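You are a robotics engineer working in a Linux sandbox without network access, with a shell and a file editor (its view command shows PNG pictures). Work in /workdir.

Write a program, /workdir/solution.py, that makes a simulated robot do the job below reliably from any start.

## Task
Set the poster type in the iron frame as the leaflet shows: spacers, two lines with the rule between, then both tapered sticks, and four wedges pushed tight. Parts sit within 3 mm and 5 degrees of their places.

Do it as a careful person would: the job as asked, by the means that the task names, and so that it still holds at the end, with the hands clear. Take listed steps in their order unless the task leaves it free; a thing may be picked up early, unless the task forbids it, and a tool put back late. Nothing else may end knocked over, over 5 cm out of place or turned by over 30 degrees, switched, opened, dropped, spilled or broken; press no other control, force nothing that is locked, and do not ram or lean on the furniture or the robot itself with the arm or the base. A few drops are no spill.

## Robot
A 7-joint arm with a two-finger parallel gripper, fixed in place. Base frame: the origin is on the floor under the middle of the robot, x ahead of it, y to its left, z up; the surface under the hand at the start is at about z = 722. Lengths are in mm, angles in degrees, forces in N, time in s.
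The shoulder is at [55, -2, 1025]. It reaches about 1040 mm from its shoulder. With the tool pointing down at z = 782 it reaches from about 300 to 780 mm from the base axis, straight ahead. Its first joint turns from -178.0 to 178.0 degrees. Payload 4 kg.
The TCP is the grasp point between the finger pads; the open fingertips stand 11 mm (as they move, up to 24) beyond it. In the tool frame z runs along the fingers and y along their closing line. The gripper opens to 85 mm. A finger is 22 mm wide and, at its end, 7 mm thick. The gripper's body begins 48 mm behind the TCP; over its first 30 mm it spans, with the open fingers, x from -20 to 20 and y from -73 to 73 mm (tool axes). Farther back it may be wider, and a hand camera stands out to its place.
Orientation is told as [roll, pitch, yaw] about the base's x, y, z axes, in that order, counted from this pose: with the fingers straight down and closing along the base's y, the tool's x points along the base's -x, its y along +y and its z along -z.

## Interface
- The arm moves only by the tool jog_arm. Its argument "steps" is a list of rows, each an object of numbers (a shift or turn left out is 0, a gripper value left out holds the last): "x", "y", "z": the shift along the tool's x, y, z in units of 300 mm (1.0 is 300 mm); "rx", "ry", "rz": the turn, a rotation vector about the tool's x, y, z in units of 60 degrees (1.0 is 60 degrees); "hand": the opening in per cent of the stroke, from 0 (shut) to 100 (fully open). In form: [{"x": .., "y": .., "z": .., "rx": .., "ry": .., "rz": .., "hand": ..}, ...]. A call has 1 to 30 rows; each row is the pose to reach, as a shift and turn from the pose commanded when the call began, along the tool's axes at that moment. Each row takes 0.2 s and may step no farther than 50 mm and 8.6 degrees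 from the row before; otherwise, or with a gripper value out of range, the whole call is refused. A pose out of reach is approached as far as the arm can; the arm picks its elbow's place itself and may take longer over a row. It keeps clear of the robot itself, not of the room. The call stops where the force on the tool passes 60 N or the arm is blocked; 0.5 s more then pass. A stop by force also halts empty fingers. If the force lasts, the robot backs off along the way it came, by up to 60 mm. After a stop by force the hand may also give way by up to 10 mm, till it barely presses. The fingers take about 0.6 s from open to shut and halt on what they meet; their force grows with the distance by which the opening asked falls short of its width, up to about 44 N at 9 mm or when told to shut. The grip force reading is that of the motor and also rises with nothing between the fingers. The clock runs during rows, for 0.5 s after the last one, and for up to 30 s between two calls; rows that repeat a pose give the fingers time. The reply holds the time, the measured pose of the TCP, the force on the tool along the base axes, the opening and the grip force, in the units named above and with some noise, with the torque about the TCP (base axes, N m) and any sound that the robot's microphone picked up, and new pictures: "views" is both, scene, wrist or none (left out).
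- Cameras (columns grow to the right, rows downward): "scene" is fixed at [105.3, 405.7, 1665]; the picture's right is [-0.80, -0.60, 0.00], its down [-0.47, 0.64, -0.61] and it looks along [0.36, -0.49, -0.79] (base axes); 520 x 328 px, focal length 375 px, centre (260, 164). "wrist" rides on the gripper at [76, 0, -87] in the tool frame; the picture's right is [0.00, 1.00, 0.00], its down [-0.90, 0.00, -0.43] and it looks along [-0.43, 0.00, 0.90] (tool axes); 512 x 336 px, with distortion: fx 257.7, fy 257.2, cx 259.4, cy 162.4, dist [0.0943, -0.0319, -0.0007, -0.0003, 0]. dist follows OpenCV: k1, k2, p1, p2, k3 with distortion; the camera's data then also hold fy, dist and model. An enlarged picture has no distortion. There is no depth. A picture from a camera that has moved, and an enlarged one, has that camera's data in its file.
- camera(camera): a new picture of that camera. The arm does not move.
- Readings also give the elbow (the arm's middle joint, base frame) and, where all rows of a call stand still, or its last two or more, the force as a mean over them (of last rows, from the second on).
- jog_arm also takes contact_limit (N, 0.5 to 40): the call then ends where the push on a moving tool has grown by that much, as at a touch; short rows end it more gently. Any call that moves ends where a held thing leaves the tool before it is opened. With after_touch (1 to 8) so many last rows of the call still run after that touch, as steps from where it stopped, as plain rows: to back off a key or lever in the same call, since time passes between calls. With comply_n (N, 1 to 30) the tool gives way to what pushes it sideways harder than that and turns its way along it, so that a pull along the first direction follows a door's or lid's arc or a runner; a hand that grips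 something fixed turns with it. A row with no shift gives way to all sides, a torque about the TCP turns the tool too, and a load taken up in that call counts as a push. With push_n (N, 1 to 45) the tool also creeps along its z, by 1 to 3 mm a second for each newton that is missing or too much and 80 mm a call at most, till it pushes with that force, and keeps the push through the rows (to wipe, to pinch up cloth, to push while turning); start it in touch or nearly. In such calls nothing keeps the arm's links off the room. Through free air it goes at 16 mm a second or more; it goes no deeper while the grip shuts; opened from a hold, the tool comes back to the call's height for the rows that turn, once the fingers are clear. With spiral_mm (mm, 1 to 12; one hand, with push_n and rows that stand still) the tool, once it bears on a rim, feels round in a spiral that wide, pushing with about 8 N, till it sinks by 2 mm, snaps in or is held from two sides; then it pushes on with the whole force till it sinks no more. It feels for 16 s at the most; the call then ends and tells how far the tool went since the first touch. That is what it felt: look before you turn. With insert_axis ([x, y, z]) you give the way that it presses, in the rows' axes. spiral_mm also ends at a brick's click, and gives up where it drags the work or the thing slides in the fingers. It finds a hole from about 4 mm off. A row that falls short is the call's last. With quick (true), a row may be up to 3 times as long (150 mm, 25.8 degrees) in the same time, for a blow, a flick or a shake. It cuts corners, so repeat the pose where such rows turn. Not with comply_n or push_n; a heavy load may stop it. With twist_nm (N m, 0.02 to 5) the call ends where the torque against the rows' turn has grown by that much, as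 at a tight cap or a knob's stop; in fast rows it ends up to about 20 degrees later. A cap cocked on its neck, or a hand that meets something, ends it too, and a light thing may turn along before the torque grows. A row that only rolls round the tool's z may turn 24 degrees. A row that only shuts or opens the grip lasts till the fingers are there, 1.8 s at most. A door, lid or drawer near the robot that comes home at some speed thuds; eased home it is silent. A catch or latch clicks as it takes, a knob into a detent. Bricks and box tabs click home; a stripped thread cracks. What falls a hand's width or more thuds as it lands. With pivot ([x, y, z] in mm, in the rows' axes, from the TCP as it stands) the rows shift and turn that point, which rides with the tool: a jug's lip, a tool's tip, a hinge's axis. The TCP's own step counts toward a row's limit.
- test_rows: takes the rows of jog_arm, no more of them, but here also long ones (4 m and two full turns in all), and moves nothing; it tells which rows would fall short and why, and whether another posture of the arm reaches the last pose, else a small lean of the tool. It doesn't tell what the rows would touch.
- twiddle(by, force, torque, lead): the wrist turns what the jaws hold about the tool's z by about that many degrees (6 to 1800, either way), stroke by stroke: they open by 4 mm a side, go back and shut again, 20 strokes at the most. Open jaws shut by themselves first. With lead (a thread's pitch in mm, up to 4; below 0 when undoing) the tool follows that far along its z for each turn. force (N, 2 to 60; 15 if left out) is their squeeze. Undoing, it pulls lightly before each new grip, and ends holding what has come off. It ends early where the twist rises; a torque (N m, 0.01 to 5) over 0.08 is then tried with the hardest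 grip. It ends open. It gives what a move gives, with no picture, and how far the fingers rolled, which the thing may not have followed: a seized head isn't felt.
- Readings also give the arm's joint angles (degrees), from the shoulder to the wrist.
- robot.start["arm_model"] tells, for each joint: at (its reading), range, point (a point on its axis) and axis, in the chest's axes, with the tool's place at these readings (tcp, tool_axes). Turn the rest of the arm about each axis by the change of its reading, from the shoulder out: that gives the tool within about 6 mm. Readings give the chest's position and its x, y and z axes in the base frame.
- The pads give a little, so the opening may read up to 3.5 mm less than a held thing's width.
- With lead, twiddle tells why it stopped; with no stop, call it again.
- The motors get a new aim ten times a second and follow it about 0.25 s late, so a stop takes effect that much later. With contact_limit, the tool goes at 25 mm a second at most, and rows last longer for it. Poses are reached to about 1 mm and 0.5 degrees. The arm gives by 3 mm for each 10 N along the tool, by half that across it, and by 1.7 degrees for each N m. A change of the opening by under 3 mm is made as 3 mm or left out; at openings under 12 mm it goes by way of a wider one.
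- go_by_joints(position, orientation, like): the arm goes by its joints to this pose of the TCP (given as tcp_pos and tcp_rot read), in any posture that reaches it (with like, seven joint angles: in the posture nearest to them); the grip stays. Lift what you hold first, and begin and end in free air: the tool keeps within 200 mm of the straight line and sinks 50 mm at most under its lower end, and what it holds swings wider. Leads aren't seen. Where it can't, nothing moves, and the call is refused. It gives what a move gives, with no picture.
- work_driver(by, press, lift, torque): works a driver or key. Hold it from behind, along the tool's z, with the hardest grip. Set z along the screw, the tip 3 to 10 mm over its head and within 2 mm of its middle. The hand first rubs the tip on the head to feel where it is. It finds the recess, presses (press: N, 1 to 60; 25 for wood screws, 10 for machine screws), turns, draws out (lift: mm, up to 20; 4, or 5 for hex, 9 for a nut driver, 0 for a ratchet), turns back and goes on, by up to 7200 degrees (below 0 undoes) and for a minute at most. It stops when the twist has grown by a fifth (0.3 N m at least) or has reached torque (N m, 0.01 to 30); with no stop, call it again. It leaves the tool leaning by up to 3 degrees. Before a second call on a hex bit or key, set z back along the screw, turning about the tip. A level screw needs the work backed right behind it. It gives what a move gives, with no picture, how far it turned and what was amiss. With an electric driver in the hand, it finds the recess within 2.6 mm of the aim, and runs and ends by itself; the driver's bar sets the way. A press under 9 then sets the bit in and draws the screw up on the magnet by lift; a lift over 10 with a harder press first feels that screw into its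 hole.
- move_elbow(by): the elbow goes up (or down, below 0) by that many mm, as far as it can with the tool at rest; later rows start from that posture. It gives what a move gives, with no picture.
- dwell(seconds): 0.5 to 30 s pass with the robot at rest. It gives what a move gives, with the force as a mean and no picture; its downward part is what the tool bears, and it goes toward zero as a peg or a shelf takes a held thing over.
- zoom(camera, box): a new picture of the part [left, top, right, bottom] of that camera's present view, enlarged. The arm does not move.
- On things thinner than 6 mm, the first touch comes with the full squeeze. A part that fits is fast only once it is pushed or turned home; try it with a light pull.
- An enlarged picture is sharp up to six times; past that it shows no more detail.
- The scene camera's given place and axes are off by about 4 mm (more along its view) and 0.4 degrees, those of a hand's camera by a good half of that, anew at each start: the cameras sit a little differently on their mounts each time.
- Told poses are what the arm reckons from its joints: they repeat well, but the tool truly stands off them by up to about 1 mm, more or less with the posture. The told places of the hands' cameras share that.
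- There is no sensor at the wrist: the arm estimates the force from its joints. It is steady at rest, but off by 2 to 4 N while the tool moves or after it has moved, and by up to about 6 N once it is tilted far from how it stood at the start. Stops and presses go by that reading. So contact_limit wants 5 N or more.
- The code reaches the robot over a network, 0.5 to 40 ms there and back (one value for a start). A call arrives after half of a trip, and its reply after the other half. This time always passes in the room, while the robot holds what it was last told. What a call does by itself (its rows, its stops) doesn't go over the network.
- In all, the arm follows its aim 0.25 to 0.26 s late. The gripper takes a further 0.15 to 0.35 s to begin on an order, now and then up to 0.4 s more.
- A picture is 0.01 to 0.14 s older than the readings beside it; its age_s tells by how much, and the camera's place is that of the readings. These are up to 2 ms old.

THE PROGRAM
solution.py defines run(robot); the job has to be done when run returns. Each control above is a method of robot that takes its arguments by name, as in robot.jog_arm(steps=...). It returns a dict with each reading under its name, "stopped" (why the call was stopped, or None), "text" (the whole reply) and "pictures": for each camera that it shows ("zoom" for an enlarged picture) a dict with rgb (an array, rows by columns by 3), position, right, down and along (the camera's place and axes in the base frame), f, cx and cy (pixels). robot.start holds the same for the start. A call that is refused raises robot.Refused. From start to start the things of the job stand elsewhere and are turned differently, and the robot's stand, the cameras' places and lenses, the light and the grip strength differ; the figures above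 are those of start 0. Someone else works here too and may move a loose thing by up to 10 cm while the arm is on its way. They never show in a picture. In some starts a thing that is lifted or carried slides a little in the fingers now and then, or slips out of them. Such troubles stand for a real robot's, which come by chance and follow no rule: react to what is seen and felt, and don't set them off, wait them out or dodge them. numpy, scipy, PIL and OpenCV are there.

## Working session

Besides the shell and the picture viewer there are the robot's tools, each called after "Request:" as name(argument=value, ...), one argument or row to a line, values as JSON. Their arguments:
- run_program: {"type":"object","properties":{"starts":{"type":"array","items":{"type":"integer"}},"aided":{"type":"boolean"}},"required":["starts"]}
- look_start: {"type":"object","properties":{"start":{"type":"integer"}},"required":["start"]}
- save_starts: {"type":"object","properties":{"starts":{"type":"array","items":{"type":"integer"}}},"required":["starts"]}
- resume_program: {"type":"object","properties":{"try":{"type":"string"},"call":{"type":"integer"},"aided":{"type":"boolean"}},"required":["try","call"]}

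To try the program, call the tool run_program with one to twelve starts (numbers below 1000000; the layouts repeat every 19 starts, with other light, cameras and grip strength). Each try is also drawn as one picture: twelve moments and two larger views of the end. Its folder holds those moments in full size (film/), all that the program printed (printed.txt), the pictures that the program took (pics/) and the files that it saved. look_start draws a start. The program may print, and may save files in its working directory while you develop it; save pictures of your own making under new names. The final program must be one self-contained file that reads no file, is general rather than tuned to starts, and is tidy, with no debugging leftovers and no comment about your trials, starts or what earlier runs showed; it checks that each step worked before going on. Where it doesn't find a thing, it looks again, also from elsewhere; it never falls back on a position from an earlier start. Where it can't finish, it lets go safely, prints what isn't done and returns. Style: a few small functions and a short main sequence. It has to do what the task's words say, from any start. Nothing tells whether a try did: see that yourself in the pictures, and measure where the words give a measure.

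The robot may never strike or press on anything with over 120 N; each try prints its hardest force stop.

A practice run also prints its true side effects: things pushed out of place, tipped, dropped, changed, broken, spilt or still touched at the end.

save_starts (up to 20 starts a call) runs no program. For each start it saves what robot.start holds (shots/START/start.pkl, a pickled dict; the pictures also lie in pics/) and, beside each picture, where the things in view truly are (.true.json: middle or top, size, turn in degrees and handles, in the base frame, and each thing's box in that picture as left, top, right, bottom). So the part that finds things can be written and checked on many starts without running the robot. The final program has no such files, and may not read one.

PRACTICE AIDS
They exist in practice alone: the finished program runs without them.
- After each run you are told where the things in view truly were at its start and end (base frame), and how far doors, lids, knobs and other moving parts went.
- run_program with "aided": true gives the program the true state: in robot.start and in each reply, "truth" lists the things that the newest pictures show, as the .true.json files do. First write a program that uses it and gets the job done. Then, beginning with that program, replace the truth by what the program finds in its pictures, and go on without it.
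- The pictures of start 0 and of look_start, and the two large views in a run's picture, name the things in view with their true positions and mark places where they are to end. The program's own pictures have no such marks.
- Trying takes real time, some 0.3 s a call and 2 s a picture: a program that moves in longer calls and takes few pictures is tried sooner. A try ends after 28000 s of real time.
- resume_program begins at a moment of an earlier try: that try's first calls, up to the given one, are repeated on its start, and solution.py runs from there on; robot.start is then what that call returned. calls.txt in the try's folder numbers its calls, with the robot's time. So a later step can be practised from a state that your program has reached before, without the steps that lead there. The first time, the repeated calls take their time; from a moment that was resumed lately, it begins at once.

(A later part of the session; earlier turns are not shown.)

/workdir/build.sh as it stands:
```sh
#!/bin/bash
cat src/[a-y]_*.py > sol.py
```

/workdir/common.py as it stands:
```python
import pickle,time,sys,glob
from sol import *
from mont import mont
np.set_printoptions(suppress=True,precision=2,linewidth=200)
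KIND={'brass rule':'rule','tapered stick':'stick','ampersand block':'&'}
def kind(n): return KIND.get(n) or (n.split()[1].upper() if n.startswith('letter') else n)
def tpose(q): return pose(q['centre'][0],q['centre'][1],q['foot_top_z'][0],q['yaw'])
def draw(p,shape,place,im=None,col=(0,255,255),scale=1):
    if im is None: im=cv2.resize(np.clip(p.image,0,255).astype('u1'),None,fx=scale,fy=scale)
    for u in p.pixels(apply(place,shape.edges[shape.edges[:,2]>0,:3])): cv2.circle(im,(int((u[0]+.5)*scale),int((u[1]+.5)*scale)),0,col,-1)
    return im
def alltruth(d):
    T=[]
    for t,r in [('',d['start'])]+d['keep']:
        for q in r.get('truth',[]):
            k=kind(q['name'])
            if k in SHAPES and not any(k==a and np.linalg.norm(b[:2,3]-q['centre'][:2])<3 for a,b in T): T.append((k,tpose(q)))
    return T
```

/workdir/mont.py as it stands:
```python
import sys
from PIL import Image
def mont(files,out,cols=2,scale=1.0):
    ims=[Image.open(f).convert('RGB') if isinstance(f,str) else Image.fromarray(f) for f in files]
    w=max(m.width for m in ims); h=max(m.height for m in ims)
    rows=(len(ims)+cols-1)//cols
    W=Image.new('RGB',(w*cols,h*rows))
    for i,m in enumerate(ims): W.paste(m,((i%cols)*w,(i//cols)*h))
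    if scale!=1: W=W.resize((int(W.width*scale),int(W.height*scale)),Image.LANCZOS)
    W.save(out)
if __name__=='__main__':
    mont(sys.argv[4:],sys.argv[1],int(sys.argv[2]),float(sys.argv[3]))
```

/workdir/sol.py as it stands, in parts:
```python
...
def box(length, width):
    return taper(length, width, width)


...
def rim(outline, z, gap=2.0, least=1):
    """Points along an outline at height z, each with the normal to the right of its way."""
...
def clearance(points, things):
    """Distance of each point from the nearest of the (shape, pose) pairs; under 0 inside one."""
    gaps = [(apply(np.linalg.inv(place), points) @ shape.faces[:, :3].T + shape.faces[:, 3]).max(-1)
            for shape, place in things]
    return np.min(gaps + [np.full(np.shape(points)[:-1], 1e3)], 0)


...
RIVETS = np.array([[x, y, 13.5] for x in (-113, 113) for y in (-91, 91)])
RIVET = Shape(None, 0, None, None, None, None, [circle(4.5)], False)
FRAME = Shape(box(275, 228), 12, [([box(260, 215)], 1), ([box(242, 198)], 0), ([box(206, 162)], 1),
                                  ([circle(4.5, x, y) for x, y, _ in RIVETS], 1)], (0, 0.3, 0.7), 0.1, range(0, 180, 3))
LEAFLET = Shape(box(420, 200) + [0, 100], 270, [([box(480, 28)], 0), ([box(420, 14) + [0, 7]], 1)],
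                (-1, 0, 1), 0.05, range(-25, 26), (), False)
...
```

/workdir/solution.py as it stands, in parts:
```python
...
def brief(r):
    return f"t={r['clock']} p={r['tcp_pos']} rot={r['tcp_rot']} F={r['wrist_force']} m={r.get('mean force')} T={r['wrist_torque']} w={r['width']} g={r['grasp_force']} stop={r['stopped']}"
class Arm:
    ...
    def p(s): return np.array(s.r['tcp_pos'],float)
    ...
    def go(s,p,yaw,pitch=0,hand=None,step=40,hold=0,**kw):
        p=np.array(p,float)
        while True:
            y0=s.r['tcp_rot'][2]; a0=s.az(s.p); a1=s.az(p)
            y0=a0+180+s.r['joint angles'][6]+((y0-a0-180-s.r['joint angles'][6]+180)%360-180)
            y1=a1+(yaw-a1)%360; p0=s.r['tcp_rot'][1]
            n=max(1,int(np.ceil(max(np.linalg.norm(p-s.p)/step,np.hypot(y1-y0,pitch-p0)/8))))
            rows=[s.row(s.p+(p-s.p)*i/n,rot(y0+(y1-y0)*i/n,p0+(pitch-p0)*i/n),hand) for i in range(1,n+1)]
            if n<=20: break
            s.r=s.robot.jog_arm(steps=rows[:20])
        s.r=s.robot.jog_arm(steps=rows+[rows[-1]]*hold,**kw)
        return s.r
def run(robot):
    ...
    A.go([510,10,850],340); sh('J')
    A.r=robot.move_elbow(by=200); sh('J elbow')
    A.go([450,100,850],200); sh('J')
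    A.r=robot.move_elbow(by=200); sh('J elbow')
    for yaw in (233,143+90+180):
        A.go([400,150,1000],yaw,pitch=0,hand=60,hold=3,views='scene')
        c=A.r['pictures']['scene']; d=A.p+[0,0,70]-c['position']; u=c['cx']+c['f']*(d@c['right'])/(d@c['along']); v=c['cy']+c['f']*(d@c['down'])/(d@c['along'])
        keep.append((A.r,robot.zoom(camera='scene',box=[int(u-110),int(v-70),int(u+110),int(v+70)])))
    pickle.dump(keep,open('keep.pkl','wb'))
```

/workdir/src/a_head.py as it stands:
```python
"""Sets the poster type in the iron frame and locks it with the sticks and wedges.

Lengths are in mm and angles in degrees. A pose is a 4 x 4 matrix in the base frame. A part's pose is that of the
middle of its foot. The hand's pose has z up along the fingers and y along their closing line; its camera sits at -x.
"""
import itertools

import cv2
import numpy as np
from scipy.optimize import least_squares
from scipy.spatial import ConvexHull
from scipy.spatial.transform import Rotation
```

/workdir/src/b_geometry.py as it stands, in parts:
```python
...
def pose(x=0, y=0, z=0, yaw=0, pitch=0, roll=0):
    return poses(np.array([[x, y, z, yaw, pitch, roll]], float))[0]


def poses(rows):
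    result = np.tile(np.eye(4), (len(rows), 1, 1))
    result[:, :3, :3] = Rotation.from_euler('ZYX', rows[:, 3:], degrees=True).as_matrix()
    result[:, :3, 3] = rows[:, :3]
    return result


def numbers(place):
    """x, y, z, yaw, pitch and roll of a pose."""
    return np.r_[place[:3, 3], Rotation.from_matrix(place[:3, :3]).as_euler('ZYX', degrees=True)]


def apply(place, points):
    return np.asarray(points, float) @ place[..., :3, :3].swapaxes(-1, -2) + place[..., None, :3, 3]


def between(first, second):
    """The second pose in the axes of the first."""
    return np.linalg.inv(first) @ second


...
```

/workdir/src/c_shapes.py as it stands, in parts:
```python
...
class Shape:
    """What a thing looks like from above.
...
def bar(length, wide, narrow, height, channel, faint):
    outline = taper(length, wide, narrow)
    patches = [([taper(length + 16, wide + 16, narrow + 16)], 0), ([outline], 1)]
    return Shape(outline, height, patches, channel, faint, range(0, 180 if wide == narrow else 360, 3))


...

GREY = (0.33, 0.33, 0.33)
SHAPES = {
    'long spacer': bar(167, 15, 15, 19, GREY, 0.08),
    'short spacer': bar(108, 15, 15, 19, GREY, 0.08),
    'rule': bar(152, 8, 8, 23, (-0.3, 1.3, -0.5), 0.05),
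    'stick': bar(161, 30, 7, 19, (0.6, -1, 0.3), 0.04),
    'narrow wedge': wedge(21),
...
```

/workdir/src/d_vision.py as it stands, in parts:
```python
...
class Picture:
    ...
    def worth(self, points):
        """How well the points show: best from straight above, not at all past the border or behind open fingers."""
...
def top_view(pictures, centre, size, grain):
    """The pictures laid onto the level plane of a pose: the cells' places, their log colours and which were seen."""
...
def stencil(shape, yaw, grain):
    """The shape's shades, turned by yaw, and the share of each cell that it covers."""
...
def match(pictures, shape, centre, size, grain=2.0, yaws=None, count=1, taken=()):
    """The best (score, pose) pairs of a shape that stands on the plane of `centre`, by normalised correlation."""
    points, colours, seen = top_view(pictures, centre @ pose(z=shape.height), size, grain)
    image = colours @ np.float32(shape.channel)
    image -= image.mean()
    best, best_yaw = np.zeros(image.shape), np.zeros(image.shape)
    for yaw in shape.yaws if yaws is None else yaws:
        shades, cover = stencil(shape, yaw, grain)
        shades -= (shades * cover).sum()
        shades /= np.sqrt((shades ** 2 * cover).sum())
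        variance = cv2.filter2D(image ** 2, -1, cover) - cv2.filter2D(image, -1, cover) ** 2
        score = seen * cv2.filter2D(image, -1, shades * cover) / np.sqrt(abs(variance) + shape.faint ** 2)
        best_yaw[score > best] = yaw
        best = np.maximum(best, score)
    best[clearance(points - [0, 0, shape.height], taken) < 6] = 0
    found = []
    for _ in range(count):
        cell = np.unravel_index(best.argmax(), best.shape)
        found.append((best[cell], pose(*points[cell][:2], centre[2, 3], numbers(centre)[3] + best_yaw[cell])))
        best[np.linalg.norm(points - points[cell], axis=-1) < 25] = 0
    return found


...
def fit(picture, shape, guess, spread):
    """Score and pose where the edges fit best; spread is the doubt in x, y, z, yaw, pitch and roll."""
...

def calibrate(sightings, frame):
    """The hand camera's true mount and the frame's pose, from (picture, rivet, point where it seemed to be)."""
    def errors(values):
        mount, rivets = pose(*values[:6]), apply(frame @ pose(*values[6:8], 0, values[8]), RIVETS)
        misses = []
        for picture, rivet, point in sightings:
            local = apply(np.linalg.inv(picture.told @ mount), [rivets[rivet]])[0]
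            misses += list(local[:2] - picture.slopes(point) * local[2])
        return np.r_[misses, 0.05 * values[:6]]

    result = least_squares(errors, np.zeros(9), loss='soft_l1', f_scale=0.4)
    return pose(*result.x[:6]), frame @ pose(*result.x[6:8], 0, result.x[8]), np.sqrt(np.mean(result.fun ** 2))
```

```bash
cd /workdir && python - <<'E'
s=open('src/c_shapes.py').read()
s=s.replace("bar(167, 15, 15, 19, GREY, 0.08)","bar(167, 15, 15, 19, (1.2, 0, -0.4), 0.06)").replace("bar(108, 15, 15, 19, GREY, 0.08)","bar(108, 15, 15, 19, (1.2, 0, -0.4), 0.06)").replace("GREY = (0.33, 0.33, 0.33)\n","")
s+='''STONE = Shape(box(275, 228), 36, None, None, None, None)
'''
open('src/c_shapes.py','w').write(s)
E
cat > src/e_arm.py <<'E'

# ---------------------------------------------------------------- the arm

class Mishap(Exception):
    """A step did not work."""


TOOL = np.diag([-1.0, 1, -1, 1])
WRIST = 309.5
HAND_BALLS = np.array([[0, -48, 55, 28], [0, 48, 55, 28], [0, 0, 110, 48], [0, 0, 170, 48], [0, 0, 240, 52],
                       [0, 0, 310, 58], [-88, 0, 100, 28], [-55, -25, 165, 28], [-55, 25, 165, 28], [48, 0, 115, 28]])


def tip(opening):
    """How far the fingertips stand beyond the TCP."""
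    return 11 + 57.15 * (np.sqrt(1 - (opening / 114.3 - 0.1028) ** 2) - 0.767)


def finger_points(opening):
    return np.array([[x, side * (opening / 2 + share * thick), up - tip(opening)]
                     for x in np.linspace(-11, 11, 5) for side in (-1, 1) for share in (0, 0.5, 1)
                     for up, thick in ((0, 7), (7, 11), (12, 12.5), (24, 12.5), (36, 16))])


class Arm:
    def __init__(self, robot):
        self.robot, self.mount = robot, np.eye(4)
        self.shoulder = robot.start['chest position'] + np.multiply(robot.start['arm_model']['point'][0], [1, 1, 0])
        self.note(robot.start)

    def note(self, reply):
        self.reply, self.width = reply, reply['width']
        self.hand = pose(*reply['tcp_pos'], *reply['tcp_rot'][::-1])

    def bearing(self, point):
        return np.degrees(np.arctan2(point[1] - self.shoulder[1], point[0] - self.shoulder[0]))

    def twist(self, hand):
        """The hand's yaw against the arm; the last joint's stop lies at 0 and 360."""
        return (numbers(hand)[3] - self.bearing(hand[:3, 3])) % 360

    def reaches(self, hand):
        wrist = hand[:3, 3] + WRIST * hand[:3, 2] - self.shoulder
        spare = 10 + np.degrees(np.arccos(min(hand[2, 2], 1)))
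        return np.linalg.norm(wrist) < 726 and np.hypot(*wrist[:2]) > 235 and spare < self.twist(hand) < 360 - spare

    def leaned(self, hand):
        """The pose, leaned outward as far as it takes to be in reach."""
        bearing = self.bearing(hand[:3, 3])
        for lean in range(0, 45, 5):
            result = pose(*hand[:3, 3], bearing, -lean) @ pose(yaw=numbers(hand)[3] - bearing)
            if np.linalg.norm(result[:3, 3] + WRIST * result[:3, 2] - self.shoulder) < 715:
                break
        return result

    def follow(self, path, opening=None, **options):
        """Runs through the poses; tells whether the call was stopped."""
        rows = []
        for place in path:
            step = between(self.hand @ TOOL, place @ TOOL)
            values = np.r_[step[:3, 3] / 300, Rotation.from_matrix(step[:3, :3]).as_rotvec(degrees=True) / 60]
            rows.append(dict(zip(('x', 'y', 'z', 'rx', 'ry', 'rz'), values.tolist())))
            if opening is not None:
                rows[-1]['hand'] = float(np.clip(opening / 0.85, 0, 100))
        self.note(self.robot.jog_arm(steps=rows, **options))
        return bool(self.reply['stopped'])

    def line(self, target, step):
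        """Poses on a straight line to the target that keep the last joint off its stop."""
        first, last = [np.r_[hand[:3, 3], self.twist(hand), numbers(hand)[4:]] for hand in (self.hand, target)]
        count = int(max(np.linalg.norm((last - first)[:3]) / step, 1) + 0.999)
        while True:
            rows = np.linspace(first, last, count + 1)
            rows[:, 3] += np.degrees(np.unwrap(np.radians(self.bearing(rows.T))))
            if np.linalg.norm(np.diff(rows[:, 3:], axis=0), axis=1).max() < 7.5:
                return list(poses(rows[1:]))
            count += 1

    def glide(self, target, opening=None, step=40):
        """Moves through free air."""
        while True:
            path = self.line(target, step)
            if self.follow(path[:20] if len(path) > 20 else path + [target] * 2, opening):
                raise Mishap('the arm met something on its way')
            if len(path) <= 20:
                break
        if np.linalg.norm(self.hand[:3, 3] - target[:3, 3]) > 6:
            raise Mishap('the arm fell short')

    def settle(self, target):
        """Takes out what a long move has left over."""
        if np.linalg.norm(self.hand[:3, 3] - target[:3, 3]) > 0.4:
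            self.follow([target] * 2)

    def feel(self, target, force=6):
        """Moves slowly until the target or a touch; tells whether it touched."""
        step = max(3, np.linalg.norm(self.hand[:3, 3] - target[:3, 3]) / 26)
        return self.follow(self.line(target, step) + [target] * 2, contact_limit=force)

    def fingers(self, opening):
        self.follow([self.hand] * 3, opening)

    def unwind(self, target):
        """Goes to a high pose by the joints, ending with the elbow up."""
        like = [self.bearing(target[:3, 3]), 20, 0, 90, 0, 70, self.twist(target) - 180]
        self.note(self.robot.go_by_joints(position=target[:3, 3].tolist(), orientation=numbers(target)[:2:-1].tolist(),
                                          like=[float(angle) for angle in like]))
        self.fingers(85)

    def look(self, camera='wrist'):
        data = self.robot.camera(camera=camera)['pictures'][camera]
        return Picture(data, self.mount if camera == 'wrist' else np.eye(4))

E
cat > src/f_plan.py <<'E'

# ---------------------------------------------------------------- the leaflet's layout

# In the frame's axes: from the middle of its floor, x to the right and y away from the robot.
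LEFT, RIGHT, AWAY, NEAR = np.array([[-1.0, 0, 0], [1, 0, 0], [0, 1, 0], [0, -1, 0]])
UP = np.array([0, 0, 1.0])
SLANT = np.degrees(np.arctan2(11.5, 161))


@dataclass
class Slot:
    kind: str
    home: np.ndarray    # where the part ends
    entry: np.ndarray   # where it is let down, with room for the fingers
    grip: np.ndarray    # the middle of the fingertips, in the part's axes
    touch: np.ndarray   # the way to its neighbour, felt while it is held
    push: np.ndarray    # the way it is pushed home
    tips: float         # the height of the fingertips in that push


def spot(right, down, yaw=0):
    """A pose measured from the frame's far left corner."""
    return pose(right - 105, 83 - down, 0, yaw)


def shifted(place, shift):
    return pose(*shift) @ place


def line_slots(letters, down):
    slots, right = [], 15
    for kind in letters:
        width = np.ptp(SHAPES[kind].outline[:, 0])
        home = spot(right + width / 2, down)
        slots.append(Slot(kind, home, shifted(home, (6, -16)), pose(max(0, 15 - width / 2), 0, 7), LEFT, AWAY, 13.5))
        right += width
    return slots


def bar_slot(kind, home, touch, push):
    return Slot(kind, home, shifted(home, -6 * touch - 17 * push), pose(z=6), touch, push, 2)


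def stick_slot(corner, side):
    """corner: where the wide end meets the type, with x along the type; side: 1 if the frame is toward +y, else -1."""
    home = corner @ pose(yaw=-side * SLANT) @ pose(80.5, side * 15)
    entry = corner @ pose(-0.3, side * 40, 0, side * SLANT) @ pose(80.5, -side * 15)
    return Slot('stick', home, entry, pose(-8, 0, 13), None, -side * corner[:3, 1], 13.5)


def wedge_slot(kind, corner, side, along):
    half = np.ptp(SHAPES[kind].outline[:, 1]) / 2 - 1.5
    home = corner @ pose(along, side * (43 - half), 0, 180 + side * -SLANT)
    entry = shifted(home, 12 * corner[:3, 0] + 2 * side * corner[:3, 1])
    return Slot(kind, home, entry, pose(0, -side * (15.5 - half), 13, 90), -side * corner[:3, 1], -corner[:3, 0], 13.5)


SIDE, FOOT = (spot(167, 2, -90), 1), (spot(2, 123, 0), -1)
SLOTS = [bar_slot('long spacer', spot(83.5, 7.5), LEFT, AWAY), bar_slot('short spacer', spot(7.5, 69, 90), AWAY, LEFT),
         *line_slots('YALC', 40), bar_slot('rule', spot(91, 69), LEFT, AWAY), *line_slots('KNI&', 98),
         stick_slot(*SIDE), stick_slot(*FOOT),
         wedge_slot('narrow wedge', *SIDE, 42), wedge_slot('narrow wedge', *FOOT, 42),
         wedge_slot('wide wedge', *SIDE, 115), wedge_slot('wide wedge', *FOOT, 115)]

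E
sed -i 's/^import itertools$/import itertools\nfrom dataclasses import dataclass/' src/a_head.py; ./build.sh
cat > t_plan.py <<'E'
from common import *
im=np.full((760,960,3),255,'u1')
def poly(P,c): cv2.polylines(im,[np.int32((P[:,:2]*[4,-4]+[480,380])*16)],True,c,1,cv2.LINE_AA,4)
poly(box(210,166),(0,0,0))
for sl in SLOTS:
    sh=SHAPES[sl.kind]; n=len(sh.outline)
    poly(apply(sl.home,sh.corners[:n]),(0,0,255))
    if len(sl.kind)>1:
        poly(apply(sl.entry,sh.corners[:n]),(255,0,0))
        w=np.ptp(apply(np.linalg.inv(sl.grip),sh.corners)[:,1]) if sl.kind!='stick' else 21
        for s in (-1,1): poly(apply(sl.entry@sl.grip,np.c_[box(22,11)+[0,s*(w/2+7)],np.zeros(4)]),(0,160,0))
mont([im],'v/a.png',1)
E
python t_plan.py
```

```text
(no output)
```

View /workdir/v/a.png

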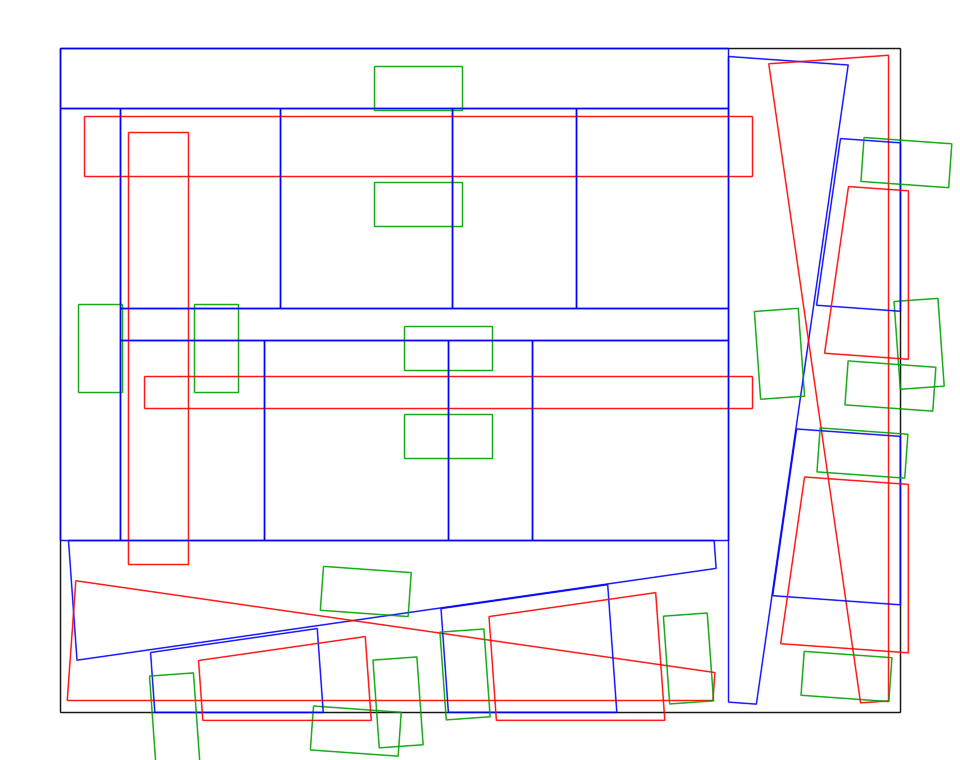

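```bash
cd /workdir && python - <<'E'
s=open('src/d_vision.py').read()
s=s.replace("""    points, colours, seen = top_view(pictures, centre @ pose(z=shape.height), size, grain)
""","""    half = len(stencil(shape, 0, grain)[0]) // 2
    points, colours, seen = top_view(pictures, centre @ pose(z=shape.height), np.add(size, 2 * half * grain), grain)
    seen[:half] = seen[-half:] = seen[:, :half] = seen[:, -half:] = False
""")
open('src/d_vision.py','w').write(s)
s=open('src/e_arm.py').read()
s=s.replace("def line(self, target, step):","def line(self, start, target, step):").replace("for hand in (self.hand, target)]","for hand in (start, target)]").replace("self.line(target, step)","self.line(self.hand, target, step)")
open('src/e_arm.py','w').write(s)
E
cat > src/g_job.py <<'E'

# ---------------------------------------------------------------- finding things

STONE_HEIGHT = 24
CARRY = 72  # the TCP's height over the frame's floor on its ways
SEARCH_ORDER = ['stick', 'wide wedge', 'narrow wedge', '&', 'N', 'K', 'C', 'A', 'Y', 'L', 'I',
                'rule', 'long spacer', 'short spacer']


class Shop:
    """The arm, and what is known of the things on the table."""

    def __init__(self, robot):
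        self.arm = Arm(robot)
        self.frame = self.leaflet = None
        self.loose = []     # (kind, pose)
        self.placed = {}    # index of the slot: pose

    def on_table(self, x=0, y=0, yaw=0):
        return self.frame @ pose(x, y, -STONE_HEIGHT, yaw)

    def fixtures(self):
        return [(STONE, self.on_table()), (LEAFLET, self.leaflet)]

    def obstacles(self, but):
        return self.fixtures() + [(SHAPES[kind], place) for kind, place in self.loose
                                  if np.linalg.norm(place[:3, 3] - but[:3, 3]) > 12]

    def raised(self, hand):
        return shifted(hand, UP * (self.frame[2, 3] + CARRY - hand[2, 3]))


def find_frame(arm):
    """The frame's rough pose: found by the scene camera, confirmed by the hand's."""
    floor = pose(300, 0, 722 + STONE_HEIGHT)
    for aside in (None, -60, 110):
        if aside is not None:
            arm.unwind(pose(*arm.shoulder, aside) @ pose(380, 0, 30, 180))
        score, frame = match([arm.look('scene')], FRAME, floor, (1200, 1400), 5.0)[0]
        if score < 0.55:
            continue
        if frame[:3, 1] @ (frame[:3, 3] - arm.shoulder) < 0:
            frame = frame @ pose(yaw=180)
        arm.unwind(frame @ pose(0, -20, 280, 270))
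        score, frame = match([arm.look()], FRAME, frame, (120, 120), 1.5, range(-8, 9))[0]
        if score > 0.6:
            return frame
    raise Mishap('the frame was not found')


def feel_floor(arm, frame):
    arm.glide(frame @ pose(0, 0, tip(0) + 14, 270), 0)
    if not arm.feel(shifted(arm.hand, -24 * UP)):
        raise Mishap("the frame's floor was not felt")
    return shifted(frame, UP * (arm.hand[2, 3] - tip(0) - frame[2, 3]))


def rivets_in(picture, frame, doubt):
    """(picture, rivet, where it seems to be) for each rivet that shows."""
    fits = [(rivet, *fit(picture, RIVET, pose(*point), (doubt, doubt)))
            for rivet, point in enumerate(apply(frame, RIVETS)) if picture.worth(point) > 0.1]
    return [(picture, rivet, place[:3, 3]) for rivet, score, place in fits if score > 0.5]


def measure_frame(shop):
    """Finds the frame exactly, and the hand camera's true mount with it, from the rivets seen from three sides."""
    arm = shop.arm
    frame = feel_floor(arm, find_frame(arm))
    pictures = []
    for yaw, side in ((180, 113), (270, 91), (360, 113)):
        for back, height in ((side - 35, 84), (-side - 25, 84), (side - 95, 190)):
            arm.glide(frame @ pose(yaw=yaw) @ pose(back, 0, height), 85)
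            pictures.append(arm.look())
    for doubt in (10, 4):
        sightings = [sighting for picture in pictures for sighting in rivets_in(picture, frame, doubt)]
        arm.mount, frame, error = calibrate(sightings, frame)
        for picture in pictures:
            picture.place = picture.told @ arm.mount
    if len(sightings) < 12 or error > 1:
        raise Mishap("the frame's rivets were not measured")
    shop.frame = frame


def recognise(pictures, kind, centre, size, taken=(), count=1):
    """Poses of the things of a kind that stand within `size` around `centre`, the surest first."""
    shape, found = SHAPES[kind], []
    length = np.ptp(shape.outline)
    for likeness, place in match(pictures, shape, centre, size, count=count, taken=taken):
        picture = max(pictures, key=lambda p: p.worth(apply(place, shape.corners)).mean())
        turns = (0, 180) if kind == 'N' else (0,)
        doubt = (2 + length / 20, 4, 0, 250 / length)
        contrast, place = max((fit(picture, shape, place @ pose(yaw=turn), doubt) for turn in turns), key=lambda f: f[0])
        found.append((likeness + contrast, place))
    return [place for score, place in sorted(found, key=lambda f: -f[0]) if score > (1.25 if len(kind) == 1 else 1.05)]


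def survey(shop, side):
    """Looks over the whole table, toward the right (side 0) or the left (side 1), for all that is not yet placed."""
    arm, pictures = shop.arm, []
    stations = np.linspace(-470, 370, 7) + 50 * side
    for x in stations if between(shop.frame, arm.hand)[0, 3] < 0 else stations[::-1]:
        hand = arm.leaned(shop.frame @ pose(x - 50 * side, 20 - 50 * side, 250, 180 * side))
        arm.glide(hand, 85)
        pictures.append(arm.look())
    score, leaflet = match(pictures, LEAFLET, shop.on_table(0, 200), (400, 160))[0]
    if score > 0.6:
        shop.leaflet = leaflet
    if shop.leaflet is None:
        raise Mishap('the leaflet was not found')
    wanted = [slot.kind for index, slot in enumerate(SLOTS) if index not in shop.placed]
    shop.loose, taken = [], shop.fixtures()
    for kind in sorted(set(wanted), key=SEARCH_ORDER.index):
        for place in recognise(pictures, kind, shop.on_table(-40, 40), (1140, 600), taken, wanted.count(kind) + 2):
            if clearance(place[None, :3, 3], taken) > 6 and [k for k, _ in shop.loose].count(kind) < wanted.count(kind):
                shop.loose.append((kind, place))
                taken.append((SHAPES[kind], place))


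# ---------------------------------------------------------------- taking parts

def leaflet_room(shop, path, balls=HAND_BALLS):
    return (clearance(apply(np.array(path), balls[:, :3]), [(LEAFLET, shop.leaflet)]) - balls[:, 3]).min()


def in_front(shop, hand):
    """The pose drawn back to in front of the leaflet, with the same twist."""
    point = hand[:3, 3] - shop.frame[:3, 1] * max(0, between(shop.frame, hand)[1, 3] - 10)
    return pose(*point, shop.arm.twist(hand) + shop.arm.bearing(point), *numbers(hand)[4:])


def travel(shop, target, opening=None):
    """Goes over the things to the target, round the leaflet where it is in the way."""
    arm = shop.arm
    balls = np.r_[HAND_BALLS, [[-60, 0, -20, 30], [60, 0, -20, 30]]]
    leave, enter = in_front(shop, arm.hand), in_front(shop, target)
    for route in ([target], [leave, target], [enter, target], [leave, enter, target]):
        path = [hand for start, end in zip([arm.hand] + route, route) for hand in arm.line(start, end, 20)]
        if leaflet_room(shop, path, balls) > 15:
            break
    for stop in route:
        arm.glide(stop, opening)


@dataclass
class Grip:
    hand: np.ndarray
    width: float
    opening: float
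    final: bool  # the part can go from this grip into its slot


def width_at(shape, grip):
    """The width of a part between fingers that stand at `grip`."""
    if abs(grip[0, 0]) < 0.5:
        return np.ptp(shape.outline[:, 0])
    return 2 * np.interp(grip[0, 3] - 11, *shape.outline[[3, 2]].T)


def hover(shop, hand):
    return hand @ pose(z=(shop.frame[2, 3] + CARRY - hand[2, 3]) / hand[2, 2])


def grip_choices(shop, slot):
    """(cost, fingertips' pose in the part's axes, final) for the ways to take a part; the cheapest first."""
    shape, choices = SHAPES[slot.kind], []
    for flip in (0, 180) if slot.kind in ('long spacer', 'short spacer', 'rule', 'I') else (0,):
        for turn in (0, 180):
            twist = shop.arm.twist(shop.frame @ slot.entry @ slot.grip @ pose(yaw=turn))
            if 12 < twist < 348:
                choices.append((abs(twist - 180) / 60, pose(yaw=flip) @ slot.grip @ pose(yaw=turn), True))
    long = np.ptp(shape.outline) > 60
    for x, yaw, pitch in itertools.product((0, -30, 30) if long else (0,), range(0, 360, 180 if long else 90),
                                           range(-50, 51, 5)):
        low = 4 + 11 * abs(np.sin(np.radians(pitch)))
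        choices.append((20 + abs(pitch) / 3 + abs(x) / 4, pose(x, 0, low, yaw, pitch), False))
    return sorted(choices, key=lambda choice: choice[0])


def choose_grip(shop, slot, place):
    """The cost and the best grip for a part that stands at `place`."""
    arm, obstacles, best = shop.arm, shop.obstacles(but=place), (np.inf, None)
    for cost, tips, final in grip_choices(shop, slot):
        width = width_at(SHAPES[slot.kind], tips)
        hand = place @ tips @ pose(z=tip(width))
        above = hover(shop, hand)
        if cost > best[0] or not all(map(arm.reaches, (hand, above, shop.raised(hand)))):
            continue
        ways = [hand, above] + arm.line(shop.raised(hand), in_front(shop, shop.raised(hand)), 20)
        room = min(leaflet_room(shop, ways), (apply(hand, HAND_BALLS[:, :3])[:, 2] - HAND_BALLS[:, 3]).min() - place[2, 3] - 20)
        for spare in (14, 7):
            gap = clearance(apply(hand, finger_points(width + spare)), obstacles).min()
            total = cost + abs(arm.twist(hand) - 180) / 60 + (spare < 10) * 3 + 12 * max(0, 3 - gap) + 4 * max(0, 12 - room)
            if total < best[0] and gap > -4 and room > -5:
                best = total, Grip(hand, width, width + spare, final)
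    return best


def approach(shop, slot):
    """Goes over a part for the slot and measures it from close by; gives its pose and the grip for it."""
    plans = [(*choose_grip(shop, slot, place), index) for index, (kind, place) in enumerate(shop.loose) if kind == slot.kind]
    _, grip, index = min(plans, key=lambda plan: plan[0], default=(0, None, 0))
    for _ in range(3):
        if grip is None:
            break
        above = hover(shop, grip.hand)
        travel(shop, above, 85)
        found = recognise([shop.arm.look()], slot.kind, shop.loose[index][1], (50, 50))
        if not found:
            break
        shop.loose[index] = slot.kind, found[0]
        grip = choose_grip(shop, slot, found[0])[1]
        if grip and np.abs(numbers(between(above, hover(shop, grip.hand)))).max() < 12:
            return shop.loose.pop(index)[1], grip
    raise Mishap('it was not found where it can be taken')


def take(shop, slot):
    """Lifts a part for the slot; gives the grip and the part's pose in the hand."""
    arm = shop.arm
    place, grip = approach(shop, slot)
    start = grip.hand @ pose(z=24 / grip.hand[2, 2])
    arm.glide(start, grip.opening)
    arm.settle(start)
    if arm.feel(grip.hand):
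        raise Mishap('a finger met something')
    arm.fingers(0)
    if not -5 < arm.width - grip.width < 2:
        raise Mishap('the grip missed')
    held = between(arm.hand, place)
    held[1, 3] = between(grip.hand, place)[1, 3]
    arm.glide(shop.raised(arm.hand), step=20)
    return grip, held


def check_hold(shop, kind, grip, held):
    """The part's pose in the hand, as it is seen now."""
    arm = shop.arm
    if arm.width < grip.width - 5:
        raise Mishap('it slipped out')
    score, place = fit(arm.look(), SHAPES[kind], arm.hand @ held, (4, 4, 0, 4))
    return between(arm.hand, place)


def let_go(shop, grip, spare):
    arm = shop.arm
    arm.fingers(grip.width + spare)
    arm.glide(shop.raised(arm.hand), step=20)


def put_aside(shop, slot, grip, held):
    """Sets the part down on a free spot nearby, turned so that it can be taken for its slot."""
    arm, shape, options = shop.arm, SHAPES[slot.kind], []
    obstacles, now = shop.obstacles(but=arm.hand), arm.hand @ held
    body = np.r_[np.array(rim(shape.outline, 10, 10))[:, :3], apply(np.linalg.inv(held), finger_points(grip.width + 12))]
    for x, y, yaw in itertools.product(range(-460, 461, 30), range(-190, 91, 30), range(0, 360, 30)):
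        place = shop.on_table(x, y, yaw)
        hand = place @ np.linalg.inv(held)
        if arm.reaches(hand) and arm.reaches(shop.raised(hand)):
            gap = clearance(apply(place, body), obstacles).min()
            options.append((np.linalg.norm(place[:3, 3] - now[:3, 3]) / 20 + abs(arm.twist(hand) - 180) / 20 - min(gap, 35), place))
    for _, place in sorted(options, key=lambda option: option[0]):
        cost, regrip = choose_grip(shop, slot, place)
        if cost < 9 and np.linalg.norm(regrip.hand[:2, 3] - arm.shoulder[:2]) < 660:
            break
    hand = place @ np.linalg.inv(held)
    travel(shop, shop.raised(hand))
    arm.glide(shifted(hand, 30 * UP))
    if arm.feel(shifted(hand, -0.5 * UP)) and arm.hand[2, 3] > hand[2, 3] + 8:
        raise Mishap('the spot to set it down was not free')
    shop.loose.append((slot.kind, arm.hand @ held))
    shop.loose[-1][1][2, 3] = place[2, 3]
    let_go(shop, grip, 12)


# ---------------------------------------------------------------- setting parts

def level(place):
    return pose(*numbers(place)[:4])


def put_in(shop, slot, grip, held):
    """Lets the part down into the frame beside its neighbour; gives its pose there."""
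    arm, entry, is_wedge = shop.arm, shop.frame @ slot.entry, 'wedge' in slot.kind
    if slot.kind in ('long spacer', 'short spacer', 'rule', 'I'):
        held = min((held, held @ pose(yaw=180)), key=lambda h: abs(arm.twist(entry @ np.linalg.inv(h)) - 180) + 400 * (
            np.linalg.norm(np.linalg.inv(h)[:2, 3] - slot.grip[:2, 3]) > 3))
    travel(shop, shop.raised(level(entry @ np.linalg.inv(held))))
    held = check_hold(shop, slot.kind, grip, held)
    hand = level(entry @ np.linalg.inv(held))
    arm.glide(shifted(hand, 28 * UP))
    arm.settle(shifted(hand, 28 * UP))
    if arm.feel(shifted(hand, (14.5 if is_wedge else 2.5) * UP)):
        raise Mishap('it met something on its way down')
    if slot.touch is not None:
        arm.feel(shifted(arm.hand, 14 * shop.frame[:3, :3] @ slot.touch))
    if arm.feel(shifted(arm.hand, (hand[2, 3] - 0.5 - arm.hand[2, 3]) * UP)) and arm.hand[2, 3] > hand[2, 3] + 6:
        raise Mishap('it did not reach the floor')
    if is_wedge:
        arm.feel(shifted(arm.hand, 35 * shop.frame[:3, :3] @ slot.push), 8)
    place = level(arm.hand @ held)
    place[2, 3] = shop.frame[2, 3]
    let_go(shop, grip, 4.5)
    return place


def push(shop, slot, place, way, force=6):
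    """Pushes a part with the edge of the shut fingers till it is stopped; gives its pose then."""
    arm, shape = shop.arm, SHAPES[slot.kind]
    ahead = shop.frame[:3, :3] @ way
    if slot.kind == 'stick' and way @ slot.push > 0.5:
        back = 12
    else:
        back = -((apply(place, shape.corners) - place[:3, 3]) @ ahead).min()
    aim = apply(place, [[0, slot.grip[1, 3] * 0.6, 0]])[0]
    yaw = np.degrees(np.arctan2(ahead[1], ahead[0]))
    start = min((pose(*aim - (back + 14.5) * ahead + (slot.tips + tip(0)) * UP, yaw + turn) for turn in (0, 180)),
                key=lambda hand: abs(arm.twist(hand) - 180))
    travel(shop, shop.raised(start), 0)
    arm.glide(shifted(start, (26 - slot.tips) * UP))
    arm.settle(shifted(start, (26 - slot.tips) * UP))
    if arm.feel(start):
        raise Mishap('the fingers found no room behind it')
    missing = (shop.frame @ slot.home - place)[:3, 3] @ ahead
    arm.feel(shifted(start, (max(missing, 0) + 12 + force) * ahead), force)
    moved = (arm.hand - start)[:3, 3] @ ahead - 3.5
    arm.glide(shifted(arm.hand, -2.5 * ahead))
    arm.glide(shop.raised(arm.hand), step=20)
    return shifted(place, moved * ahead)


def inspect(shop):
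    """Measures all parts in the frame anew."""
    travel(shop, shop.frame @ pose(0, -15, 170, 270), 85)
    picture = shop.arm.look()
    for index, place in shop.placed.items():
        shop.placed[index] = fit(picture, SHAPES[SLOTS[index].kind], place, (3, 3, 0, 3))[1]


def miss(shop, index):
    """How far a part is from its place: to the right, away, and turned."""
    home, place = SLOTS[index].home, between(shop.frame, shop.placed[index])
    return np.r_[(place - home)[:2, 3], numbers(between(home, place))[3]]


def set_part(shop, index):
    slot = SLOTS[index]
    grip, held = take(shop, slot)
    if not grip.final:
        put_aside(shop, slot, grip, held)
        grip, held = take(shop, slot)
    place = put_in(shop, slot, grip, held)
    if 'wedge' not in slot.kind:
        place = push(shop, slot, place, slot.push)
    shop.placed[index] = place
    inspect(shop)


def tighten(shop):
    wedges = [index for index, slot in enumerate(SLOTS) if 'wedge' in slot.kind]
    for force in (12, 25, 25):
        for index in wedges:
            push(shop, SLOTS[index], shop.placed[index], SLOTS[index].push, force)
            inspect(shop)


def run(robot):
    shop = Shop(robot)
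    measure_frame(shop)
    survey(shop, 0)
    for index in range(len(SLOTS)):
        set_part(shop, index)
    tighten(shop)
E
cat > src/z_debug.py <<'E'

# ======== development logging (not part of the final program)
import pickle as _pk, traceback as _tb, time as _tm
np.set_printoptions(suppress=True, precision=1, linewidth=250)
_LOG = []; _PICS = []; _S = {'n': 0, 'stack': [], 'shop': None}
def _log(*a): _LOG.append('  ' * len(_S['stack']) + ' '.join(str(x) for x in a))
def _fr(p):
    sh = _S['shop']
    return numbers(between(sh.frame, p) if sh is not None and sh.frame is not None else p)
def _show(x):
    if isinstance(x, np.ndarray) and x.shape == (4, 4): return str(_fr(x))
    if isinstance(x, Slot): return x.kind
    if isinstance(x, Grip): return f'Grip({_fr(x.hand)} w={x.width:.1f} o={x.opening:.0f} {x.final})'
    if isinstance(x, (list, tuple)): return '[' + ','.join(_show(y) for y in x[:6]) + ']'
    if isinstance(x, (float, np.floating)): return '%.2f' % x
    if isinstance(x, (str, int, np.ndarray, bool)) or x is None: return str(x)
    return ''
def _trace(name, args=True):
    if name not in globals(): return
    f = globals()[name]
    def g(*a, **k):
        if a and isinstance(a[0], Shop): _S['shop'] = a[0]
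        _log('>', name, *[_show(x) for x in a if args]); _S['stack'].append(name)
        try: r = f(*a, **k)
        except Exception as e:
            _S['stack'].pop(); _log('!', name, repr(e)); raise
        _S['stack'].pop()
        if r is not None: _log('<', name, _show(r))
        if name == 'inspect': _log('  miss', *[f'{SLOTS[i].kind[:4]}{miss(a[0], i)}' for i in a[0].placed])
        if name == 'survey': _log('  loose', *[f'{k_}{_fr(p)[[0,1,3]]}' for k_, p in a[0].loose], 'leaflet', _fr(a[0].leaflet))
        if name == 'check_hold': _log('  slide', numbers(r) - numbers(a[3]))
        return r
    globals()[name] = g
for _n in 'find_frame feel_floor measure_frame survey approach take check_hold put_aside put_in push inspect set_part tighten recover seat'.split(): _trace(_n)
_trace('calibrate', False)
class _Spy:
    def __init__(s, robot): s._r = robot; s.start = robot.start; s.Refused = robot.Refused
    def __getattr__(s, name):
        def call(**k):
            r = getattr(s._r, name)(**k); _S['n'] += 1
            h = pose(*r['tcp_pos'], *r['tcp_rot'][::-1]) if 'tcp_pos' in r else None
            if name == 'camera':
                sh = _S['shop']
                _PICS.append(dict(n=_S['n'], stack=list(_S['stack']), data=r['pictures'][k['camera']], truth=r.get('truth'), hand=h,
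                                  frame=sh and sh.frame, mount=sh and sh.arm.mount))
                _log(f"#{_S['n']} pic {len(_PICS) - 1}")
            else:
                extra = [f'{a}={b}' for a, b in r.items() if a.startswith('out of') or 'sound' in a or 'heard' in a]
                _log(f"#{_S['n']} t={r['clock']:.0f} {name[:4]}{len(k.get('steps', []))} {k.get('contact_limit', '')}", _fr(h), 'F', r.get('mean force', r['wrist_force']),
                     'w', r['width'], r['grasp_force'], 'j7', r['joint angles'][6], 'e', int(r['elbow'][2]), r['stopped'] or '', *extra)
            return r
        return call
_run = run
def run(robot):
    t0 = _tm.time()
    try: _run(_Spy(robot))
    except Exception: print(_tb.format_exc()[-700:])
    sh = _S['shop']
    print('calls', _S['n'], 'pics', len(_PICS), 'real', int(_tm.time() - t0), 'mishaps', [l.strip() for l in _LOG if l.strip().startswith('! ')][:8])
    open('log.txt', 'w').write('\n'.join(_LOG))
    _pk.dump(dict(pics=_PICS, frame=sh.frame, placed=sh.placed, leaflet=sh.leaflet, mount=sh.arm.mount), open('keep.pkl', 'wb'))
E
cat > build.sh <<'E'
#!/bin/bash
cat src/[a-y]_*.py > sol.py
cat sol.py src/z_debug.py > solution.py
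python -c "import solution"
E
./build.sh
```

```text
(no output)
```

Request:
run_program(
  starts=[5],
  aided=true,
)

```text
start 5: the program ran to its end; ended at 37 s after 24 calls; force stops 0; side effects: none; picture: runs/011_start5/film.png
truly, at the start (base frame, mm): long spacer middle [607.0, -291.0, 731.0], turned -87.0 degrees; short spacer middle [389.0, 279.0, 731.0], turned -120.0 degrees; letter c block middle [561.0, 335.0, 734.0], turned 148.0 degrees; letter l block middle [293.0, 328.0, 734.0], turned 164.0 degrees; letter a block middle [285.0, 110.0, 734.0], turned -142.0 degrees; letter y block middle [325.0, -25.0, 734.0], turned 94.0 degrees; ampersand block middle [361.0, 410.0, 734.0], turned 83.0 degrees; letter i block middle [594.0, 484.0, 734.0], turned 141.0 degrees; letter n block middle [501.0, 252.0, 734.0], turned -125.0 degrees; letter k block middle [292.0, 249.0, 734.0], turned -122.0 degrees; brass rule middle [566.0, -244.0, 734.0], turned -86.0 degrees; tapered stick middle [512.0, -250.0, 731.0], turned -94.0 degrees; tapered stick middle [450.0, -255.0, 731.0], turned 86.0 degrees; wide wedge middle [299.0, -133.0, 731.0], turned 2.0 degrees; wide wedge middle [369.0, -213.0, 731.0], turned -13.0 degrees; narrow wedge middle [366.0, -288.0, 731.0], turned 27.0 degrees
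truly, at the end (base frame, mm): long spacer middle [607.0, -291.0, 731.0], turned -87.0 degrees; short spacer middle [389.0, 279.0, 731.0], turned -120.0 degrees; letter c block middle [561.0, 335.0, 734.0], turned 148.0 degrees; letter l block middle [293.0, 328.0, 734.0], turned 164.0 degrees; letter a block middle [285.0, 110.0, 734.0], turned -142.0 degrees; letter y block middle [325.0, -25.0, 734.0], turned 94.0 degrees; ampersand block middle [361.0, 410.0, 734.0], turned 83.0 degrees; letter i block middle [594.0, 484.0, 734.0], turned 141.0 degrees; letter n block middle [501.0, 252.0, 734.0], turned -125.0 degrees; letter k block middle [292.0, 249.0, 734.0], turned -122.0 degrees; brass rule middle [566.0, -244.0, 734.0], turned -86.0 degrees; tapered stick middle [512.0, -250.0, 731.0], turned -94.0 degrees; tapered stick middle [450.0, -255.0, 731.0], turned 86.0 degrees; wide wedge middle [299.0, -133.0, 731.0], turned 2.0 degrees; wide wedge middle [369.0, -213.0, 731.0], turned -13.0 degrees; narrow wedge middle [366.0, -288.0, 731.0], turned 27.0 degrees
Traceback (most recent call last):
  File "solution.py", line 877, in run
    try: _run(_Spy(robot))
         ~~~~^^^^^^^^^^^^^
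  File "solution.py", line 817, in run
    measure_frame(shop)
    ~~~~~~~~~~~~~^^^^^^
  File "solution.py", line 845, in g
    try: r = f(*a, **k)
             ~^^^^^^^^^
  File "solution.py", line 529, in measure_frame
    raise Mishap("the frame's rivets were not measured")
<run_path>.Mishap: the frame's rivets were not measured

calls 24 pics 11 real 33 mishaps ['! measure_frame Mishap("the frame\'s rivets were not measured")']
```

```bash
cd /workdir && cat runs/011_start5/log.txt | cut -c1-200; python - <<'E'
import pickle
from mont import mont
k=pickle.load(open('runs/011_start5/keep.pkl','rb'))
mont([p['data']['rgb'] for p in k['pics'][2:]],'v/a.png',3,0.7)
E
```

```text
> measure_frame 
  > find_frame 
    #1 pic 0
    #2 t=9 go_b0  [ 485.4  -19.7 1025.7 -179.9    0.     0.3] F [-0.2, 0.6, 1.6] w 85.2 0.0 j7 2.5 e 1426 
    #3 t=10 jog_3  [ 485.3  -19.6 1025.7 -179.9    0.     0.3] F [-0.18, 0.52, 1.66] w 85.2 0.2 j7 2.5 e 1426 
    #4 pic 1
  < find_frame [514.  -2. 746. -90.   0.   0.]
  > feel_floor  [514.  -2. 746. -90.   0.   0.]
    #5 t=13 jog_9  [513.4  -1.  784.2 180.    0.   -0.2] F [0.23, 0.94, 0.21] w 0.0 20.8 j7 0.3 e 1348 
    #6 t=14 jog_10 6 [514.   -1.3 769.8 180.    0.   -0.2] F [0.8, 0.1, 2.4] w 0.0 20.3 j7 0.3 e 1339 stopped in row 7: the force on the tool changed by as much as was asked; the commanded pose now li
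  < feel_floor [514.   -2.  745.8 -90.    0.    0. ]
  #7 t=18 jog_15  [513.8  75.6 830.   89.9  -0.1   0.2] F [-0.28, -1.34, 0.06] w 85.2 0.1 j7 -79.2 e 1358 
  #8 pic 2
  #9 t=20 jog_8  [ 514.1 -139.8  829.8   90.     0.1   -0.2] F [-0.66, -0.43, 0.71] w 85.2 0.0 j7 -53.6 e 1352 
  #10 pic 3
  #11 t=22 jog_7  [513.7  16.  936.6  89.9  -0.1  -0.1] F [-0.75, -1.88, 0.94] w 85.2 0.1 j7 -77.7 e 1398 
  #12 pic 4
  #13 t=26 jog_15  [458.   -1.5 828.8 180.   -0.3   0.1] F [0.09, -0.35, 0.58] w 85.2 0.0 j7 3.5 e 1389 
  #14 pic 5
  #15 t=28 jog_7  [629.6  -2.1 830.9 180.    0.3  -0.1] F [0.55, -1.47, 2.08] w 85.2 0.1 j7 3.0 e 1314 
  #16 pic 6
  #17 t=30 jog_6  [518.3  -2.3 936.  180.   -0.1   0.1] F [-1.86, -0.61, 0.05] w 85.2 0.1 j7 2.4 e 1402 
  #18 pic 7
  #19 t=33 jog_15  [514.9 -80.3 829.2 -89.9   0.2  -0.2] F [-0.43, -0.74, -0.07] w 85.2 0.1 j7 86.9 e 1360 
  #20 pic 8
  #21 t=35 jog_8  [513.8 136.1 829.8 -90.   -0.1   0.1] F [-1.1, -0.39, 0.25] w 85.2 0.1 j7 61.6 e 1357 
  #22 pic 9
  #23 t=37 jog_7  [513.8 -20.5 935.9 -90.   -0.1   0.2] F [-1.01, -1.37, 0.87] w 85.2 0.0 j7 83.8 e 1399 
  #24 pic 10
  > calibrate
  < calibrate [[ 0.  -0.5  1.   0.   0.1 -0.2],[512.3   1.9 745.8 -90.1   0.    0. ],0.02]
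  > calibrate
  < calibrate [[ 0.  -0.5  1.   0.   0.1 -0.2],[512.3   1.9 745.8 -90.1   0.    0. ],0.02]
! measure_frame Mishap("the frame's rivets were not measured")
```

View /workdir/v/a.png

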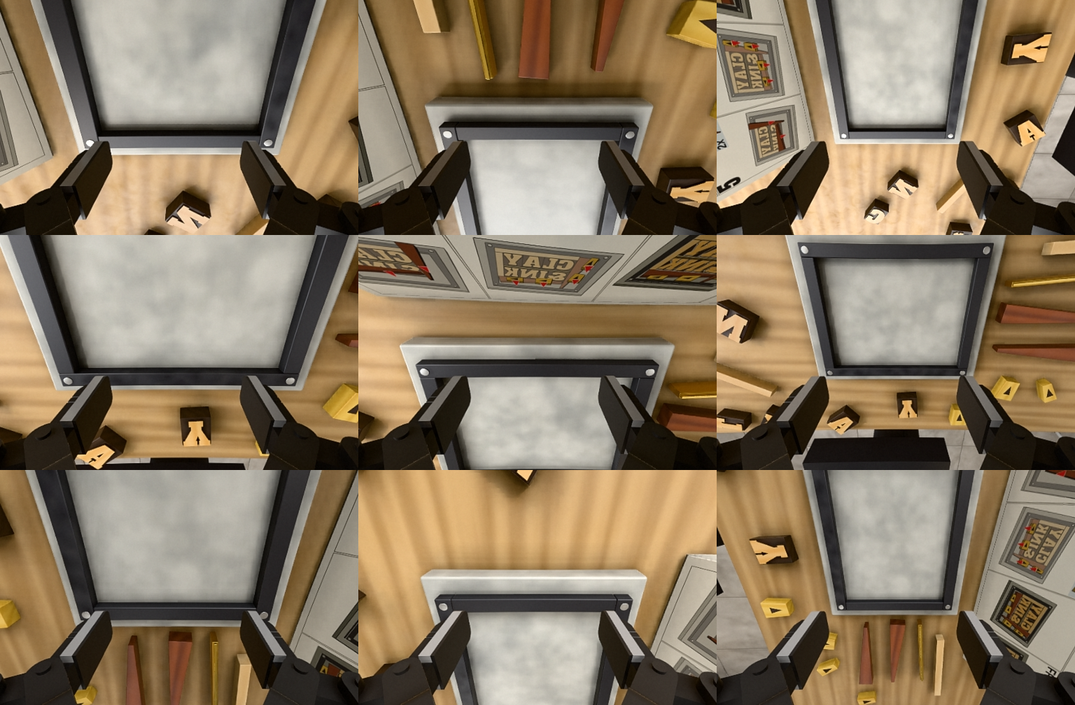

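```bash
cd /workdir && sed -i 's/for back, height in ((side - 35, 84), (-side - 25, 84), (side - 95, 190)):/for back, height in ((30 + side, 84), (30 - side, 84), (55 - side, 220)):/; s/shop.frame @ pose(0, -15, 170, 270), 85/shop.frame @ pose(0, 15, 170, 270), 85/' src/g_job.py && ./build.sh
```

```text
(no output)
```

Request:
run_program(
  starts=[5],
  aided=true,
)

```text
start 5: the program ran to its end; ended at 961 s after 557 calls; force stops 0; side effects: none; picture: runs/012_start5/film.png
truly, at the start (base frame, mm): long spacer middle [607.0, -291.0, 731.0], turned -87.0 degrees; short spacer middle [389.0, 279.0, 731.0], turned -120.0 degrees; letter c block middle [561.0, 335.0, 734.0], turned 148.0 degrees; letter l block middle [293.0, 328.0, 734.0], turned 164.0 degrees; letter a block middle [285.0, 110.0, 734.0], turned -142.0 degrees; letter y block middle [325.0, -25.0, 734.0], turned 94.0 degrees; ampersand block middle [361.0, 410.0, 734.0], turned 83.0 degrees; letter i block middle [594.0, 484.0, 734.0], turned 141.0 degrees; letter n block middle [501.0, 252.0, 734.0], turned -125.0 degrees; letter k block middle [292.0, 249.0, 734.0], turned -122.0 degrees; brass rule middle [566.0, -244.0, 734.0], turned -86.0 degrees; tapered stick middle [512.0, -250.0, 731.0], turned -94.0 degrees; tapered stick middle [450.0, -255.0, 731.0], turned 86.0 degrees; wide wedge middle [299.0, -133.0, 731.0], turned 2.0 degrees; wide wedge middle [369.0, -213.0, 731.0], turned -13.0 degrees; narrow wedge middle [366.0, -288.0, 731.0], turned 27.0 degrees
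truly, at the end (base frame, mm): long spacer middle [588.0, 18.0, 756.0], turned 90.0 degrees; short spacer middle [527.0, 95.0, 756.0], turned 180.0 degrees; letter c block middle [555.0, -46.0, 758.0], turned -90.0 degrees; letter l block middle [555.0, -11.0, 758.0], turned -90.0 degrees; letter a block middle [555.0, 26.0, 758.0], turned -90.0 degrees; letter y block middle [555.0, 67.0, 758.0], turned -90.0 degrees; ampersand block middle [498.0, -40.0, 758.0], turned -90.0 degrees; letter i block middle [498.0, -5.0, 758.0], turned -90.0 degrees; letter n block middle [498.0, 28.0, 758.0], turned -90.0 degrees; letter k block middle [498.0, 69.0, 758.0], turned -90.0 degrees; brass rule middle [527.0, 11.0, 758.0], turned 90.0 degrees; tapered stick middle [463.0, 21.0, 756.0], turned -86.0 degrees; tapered stick middle [514.0, -74.0, 756.0], turned 176.0 degrees; wide wedge middle [485.0, -94.0, 756.0], turned -4.0 degrees; wide wedge middle [443.0, -9.0, 756.0], turned 94.0 degrees; narrow wedge middle [555.0, -99.0, 756.0], turned -4.0 degrees
calls 557 pics 83 real 1162 mishaps []
```

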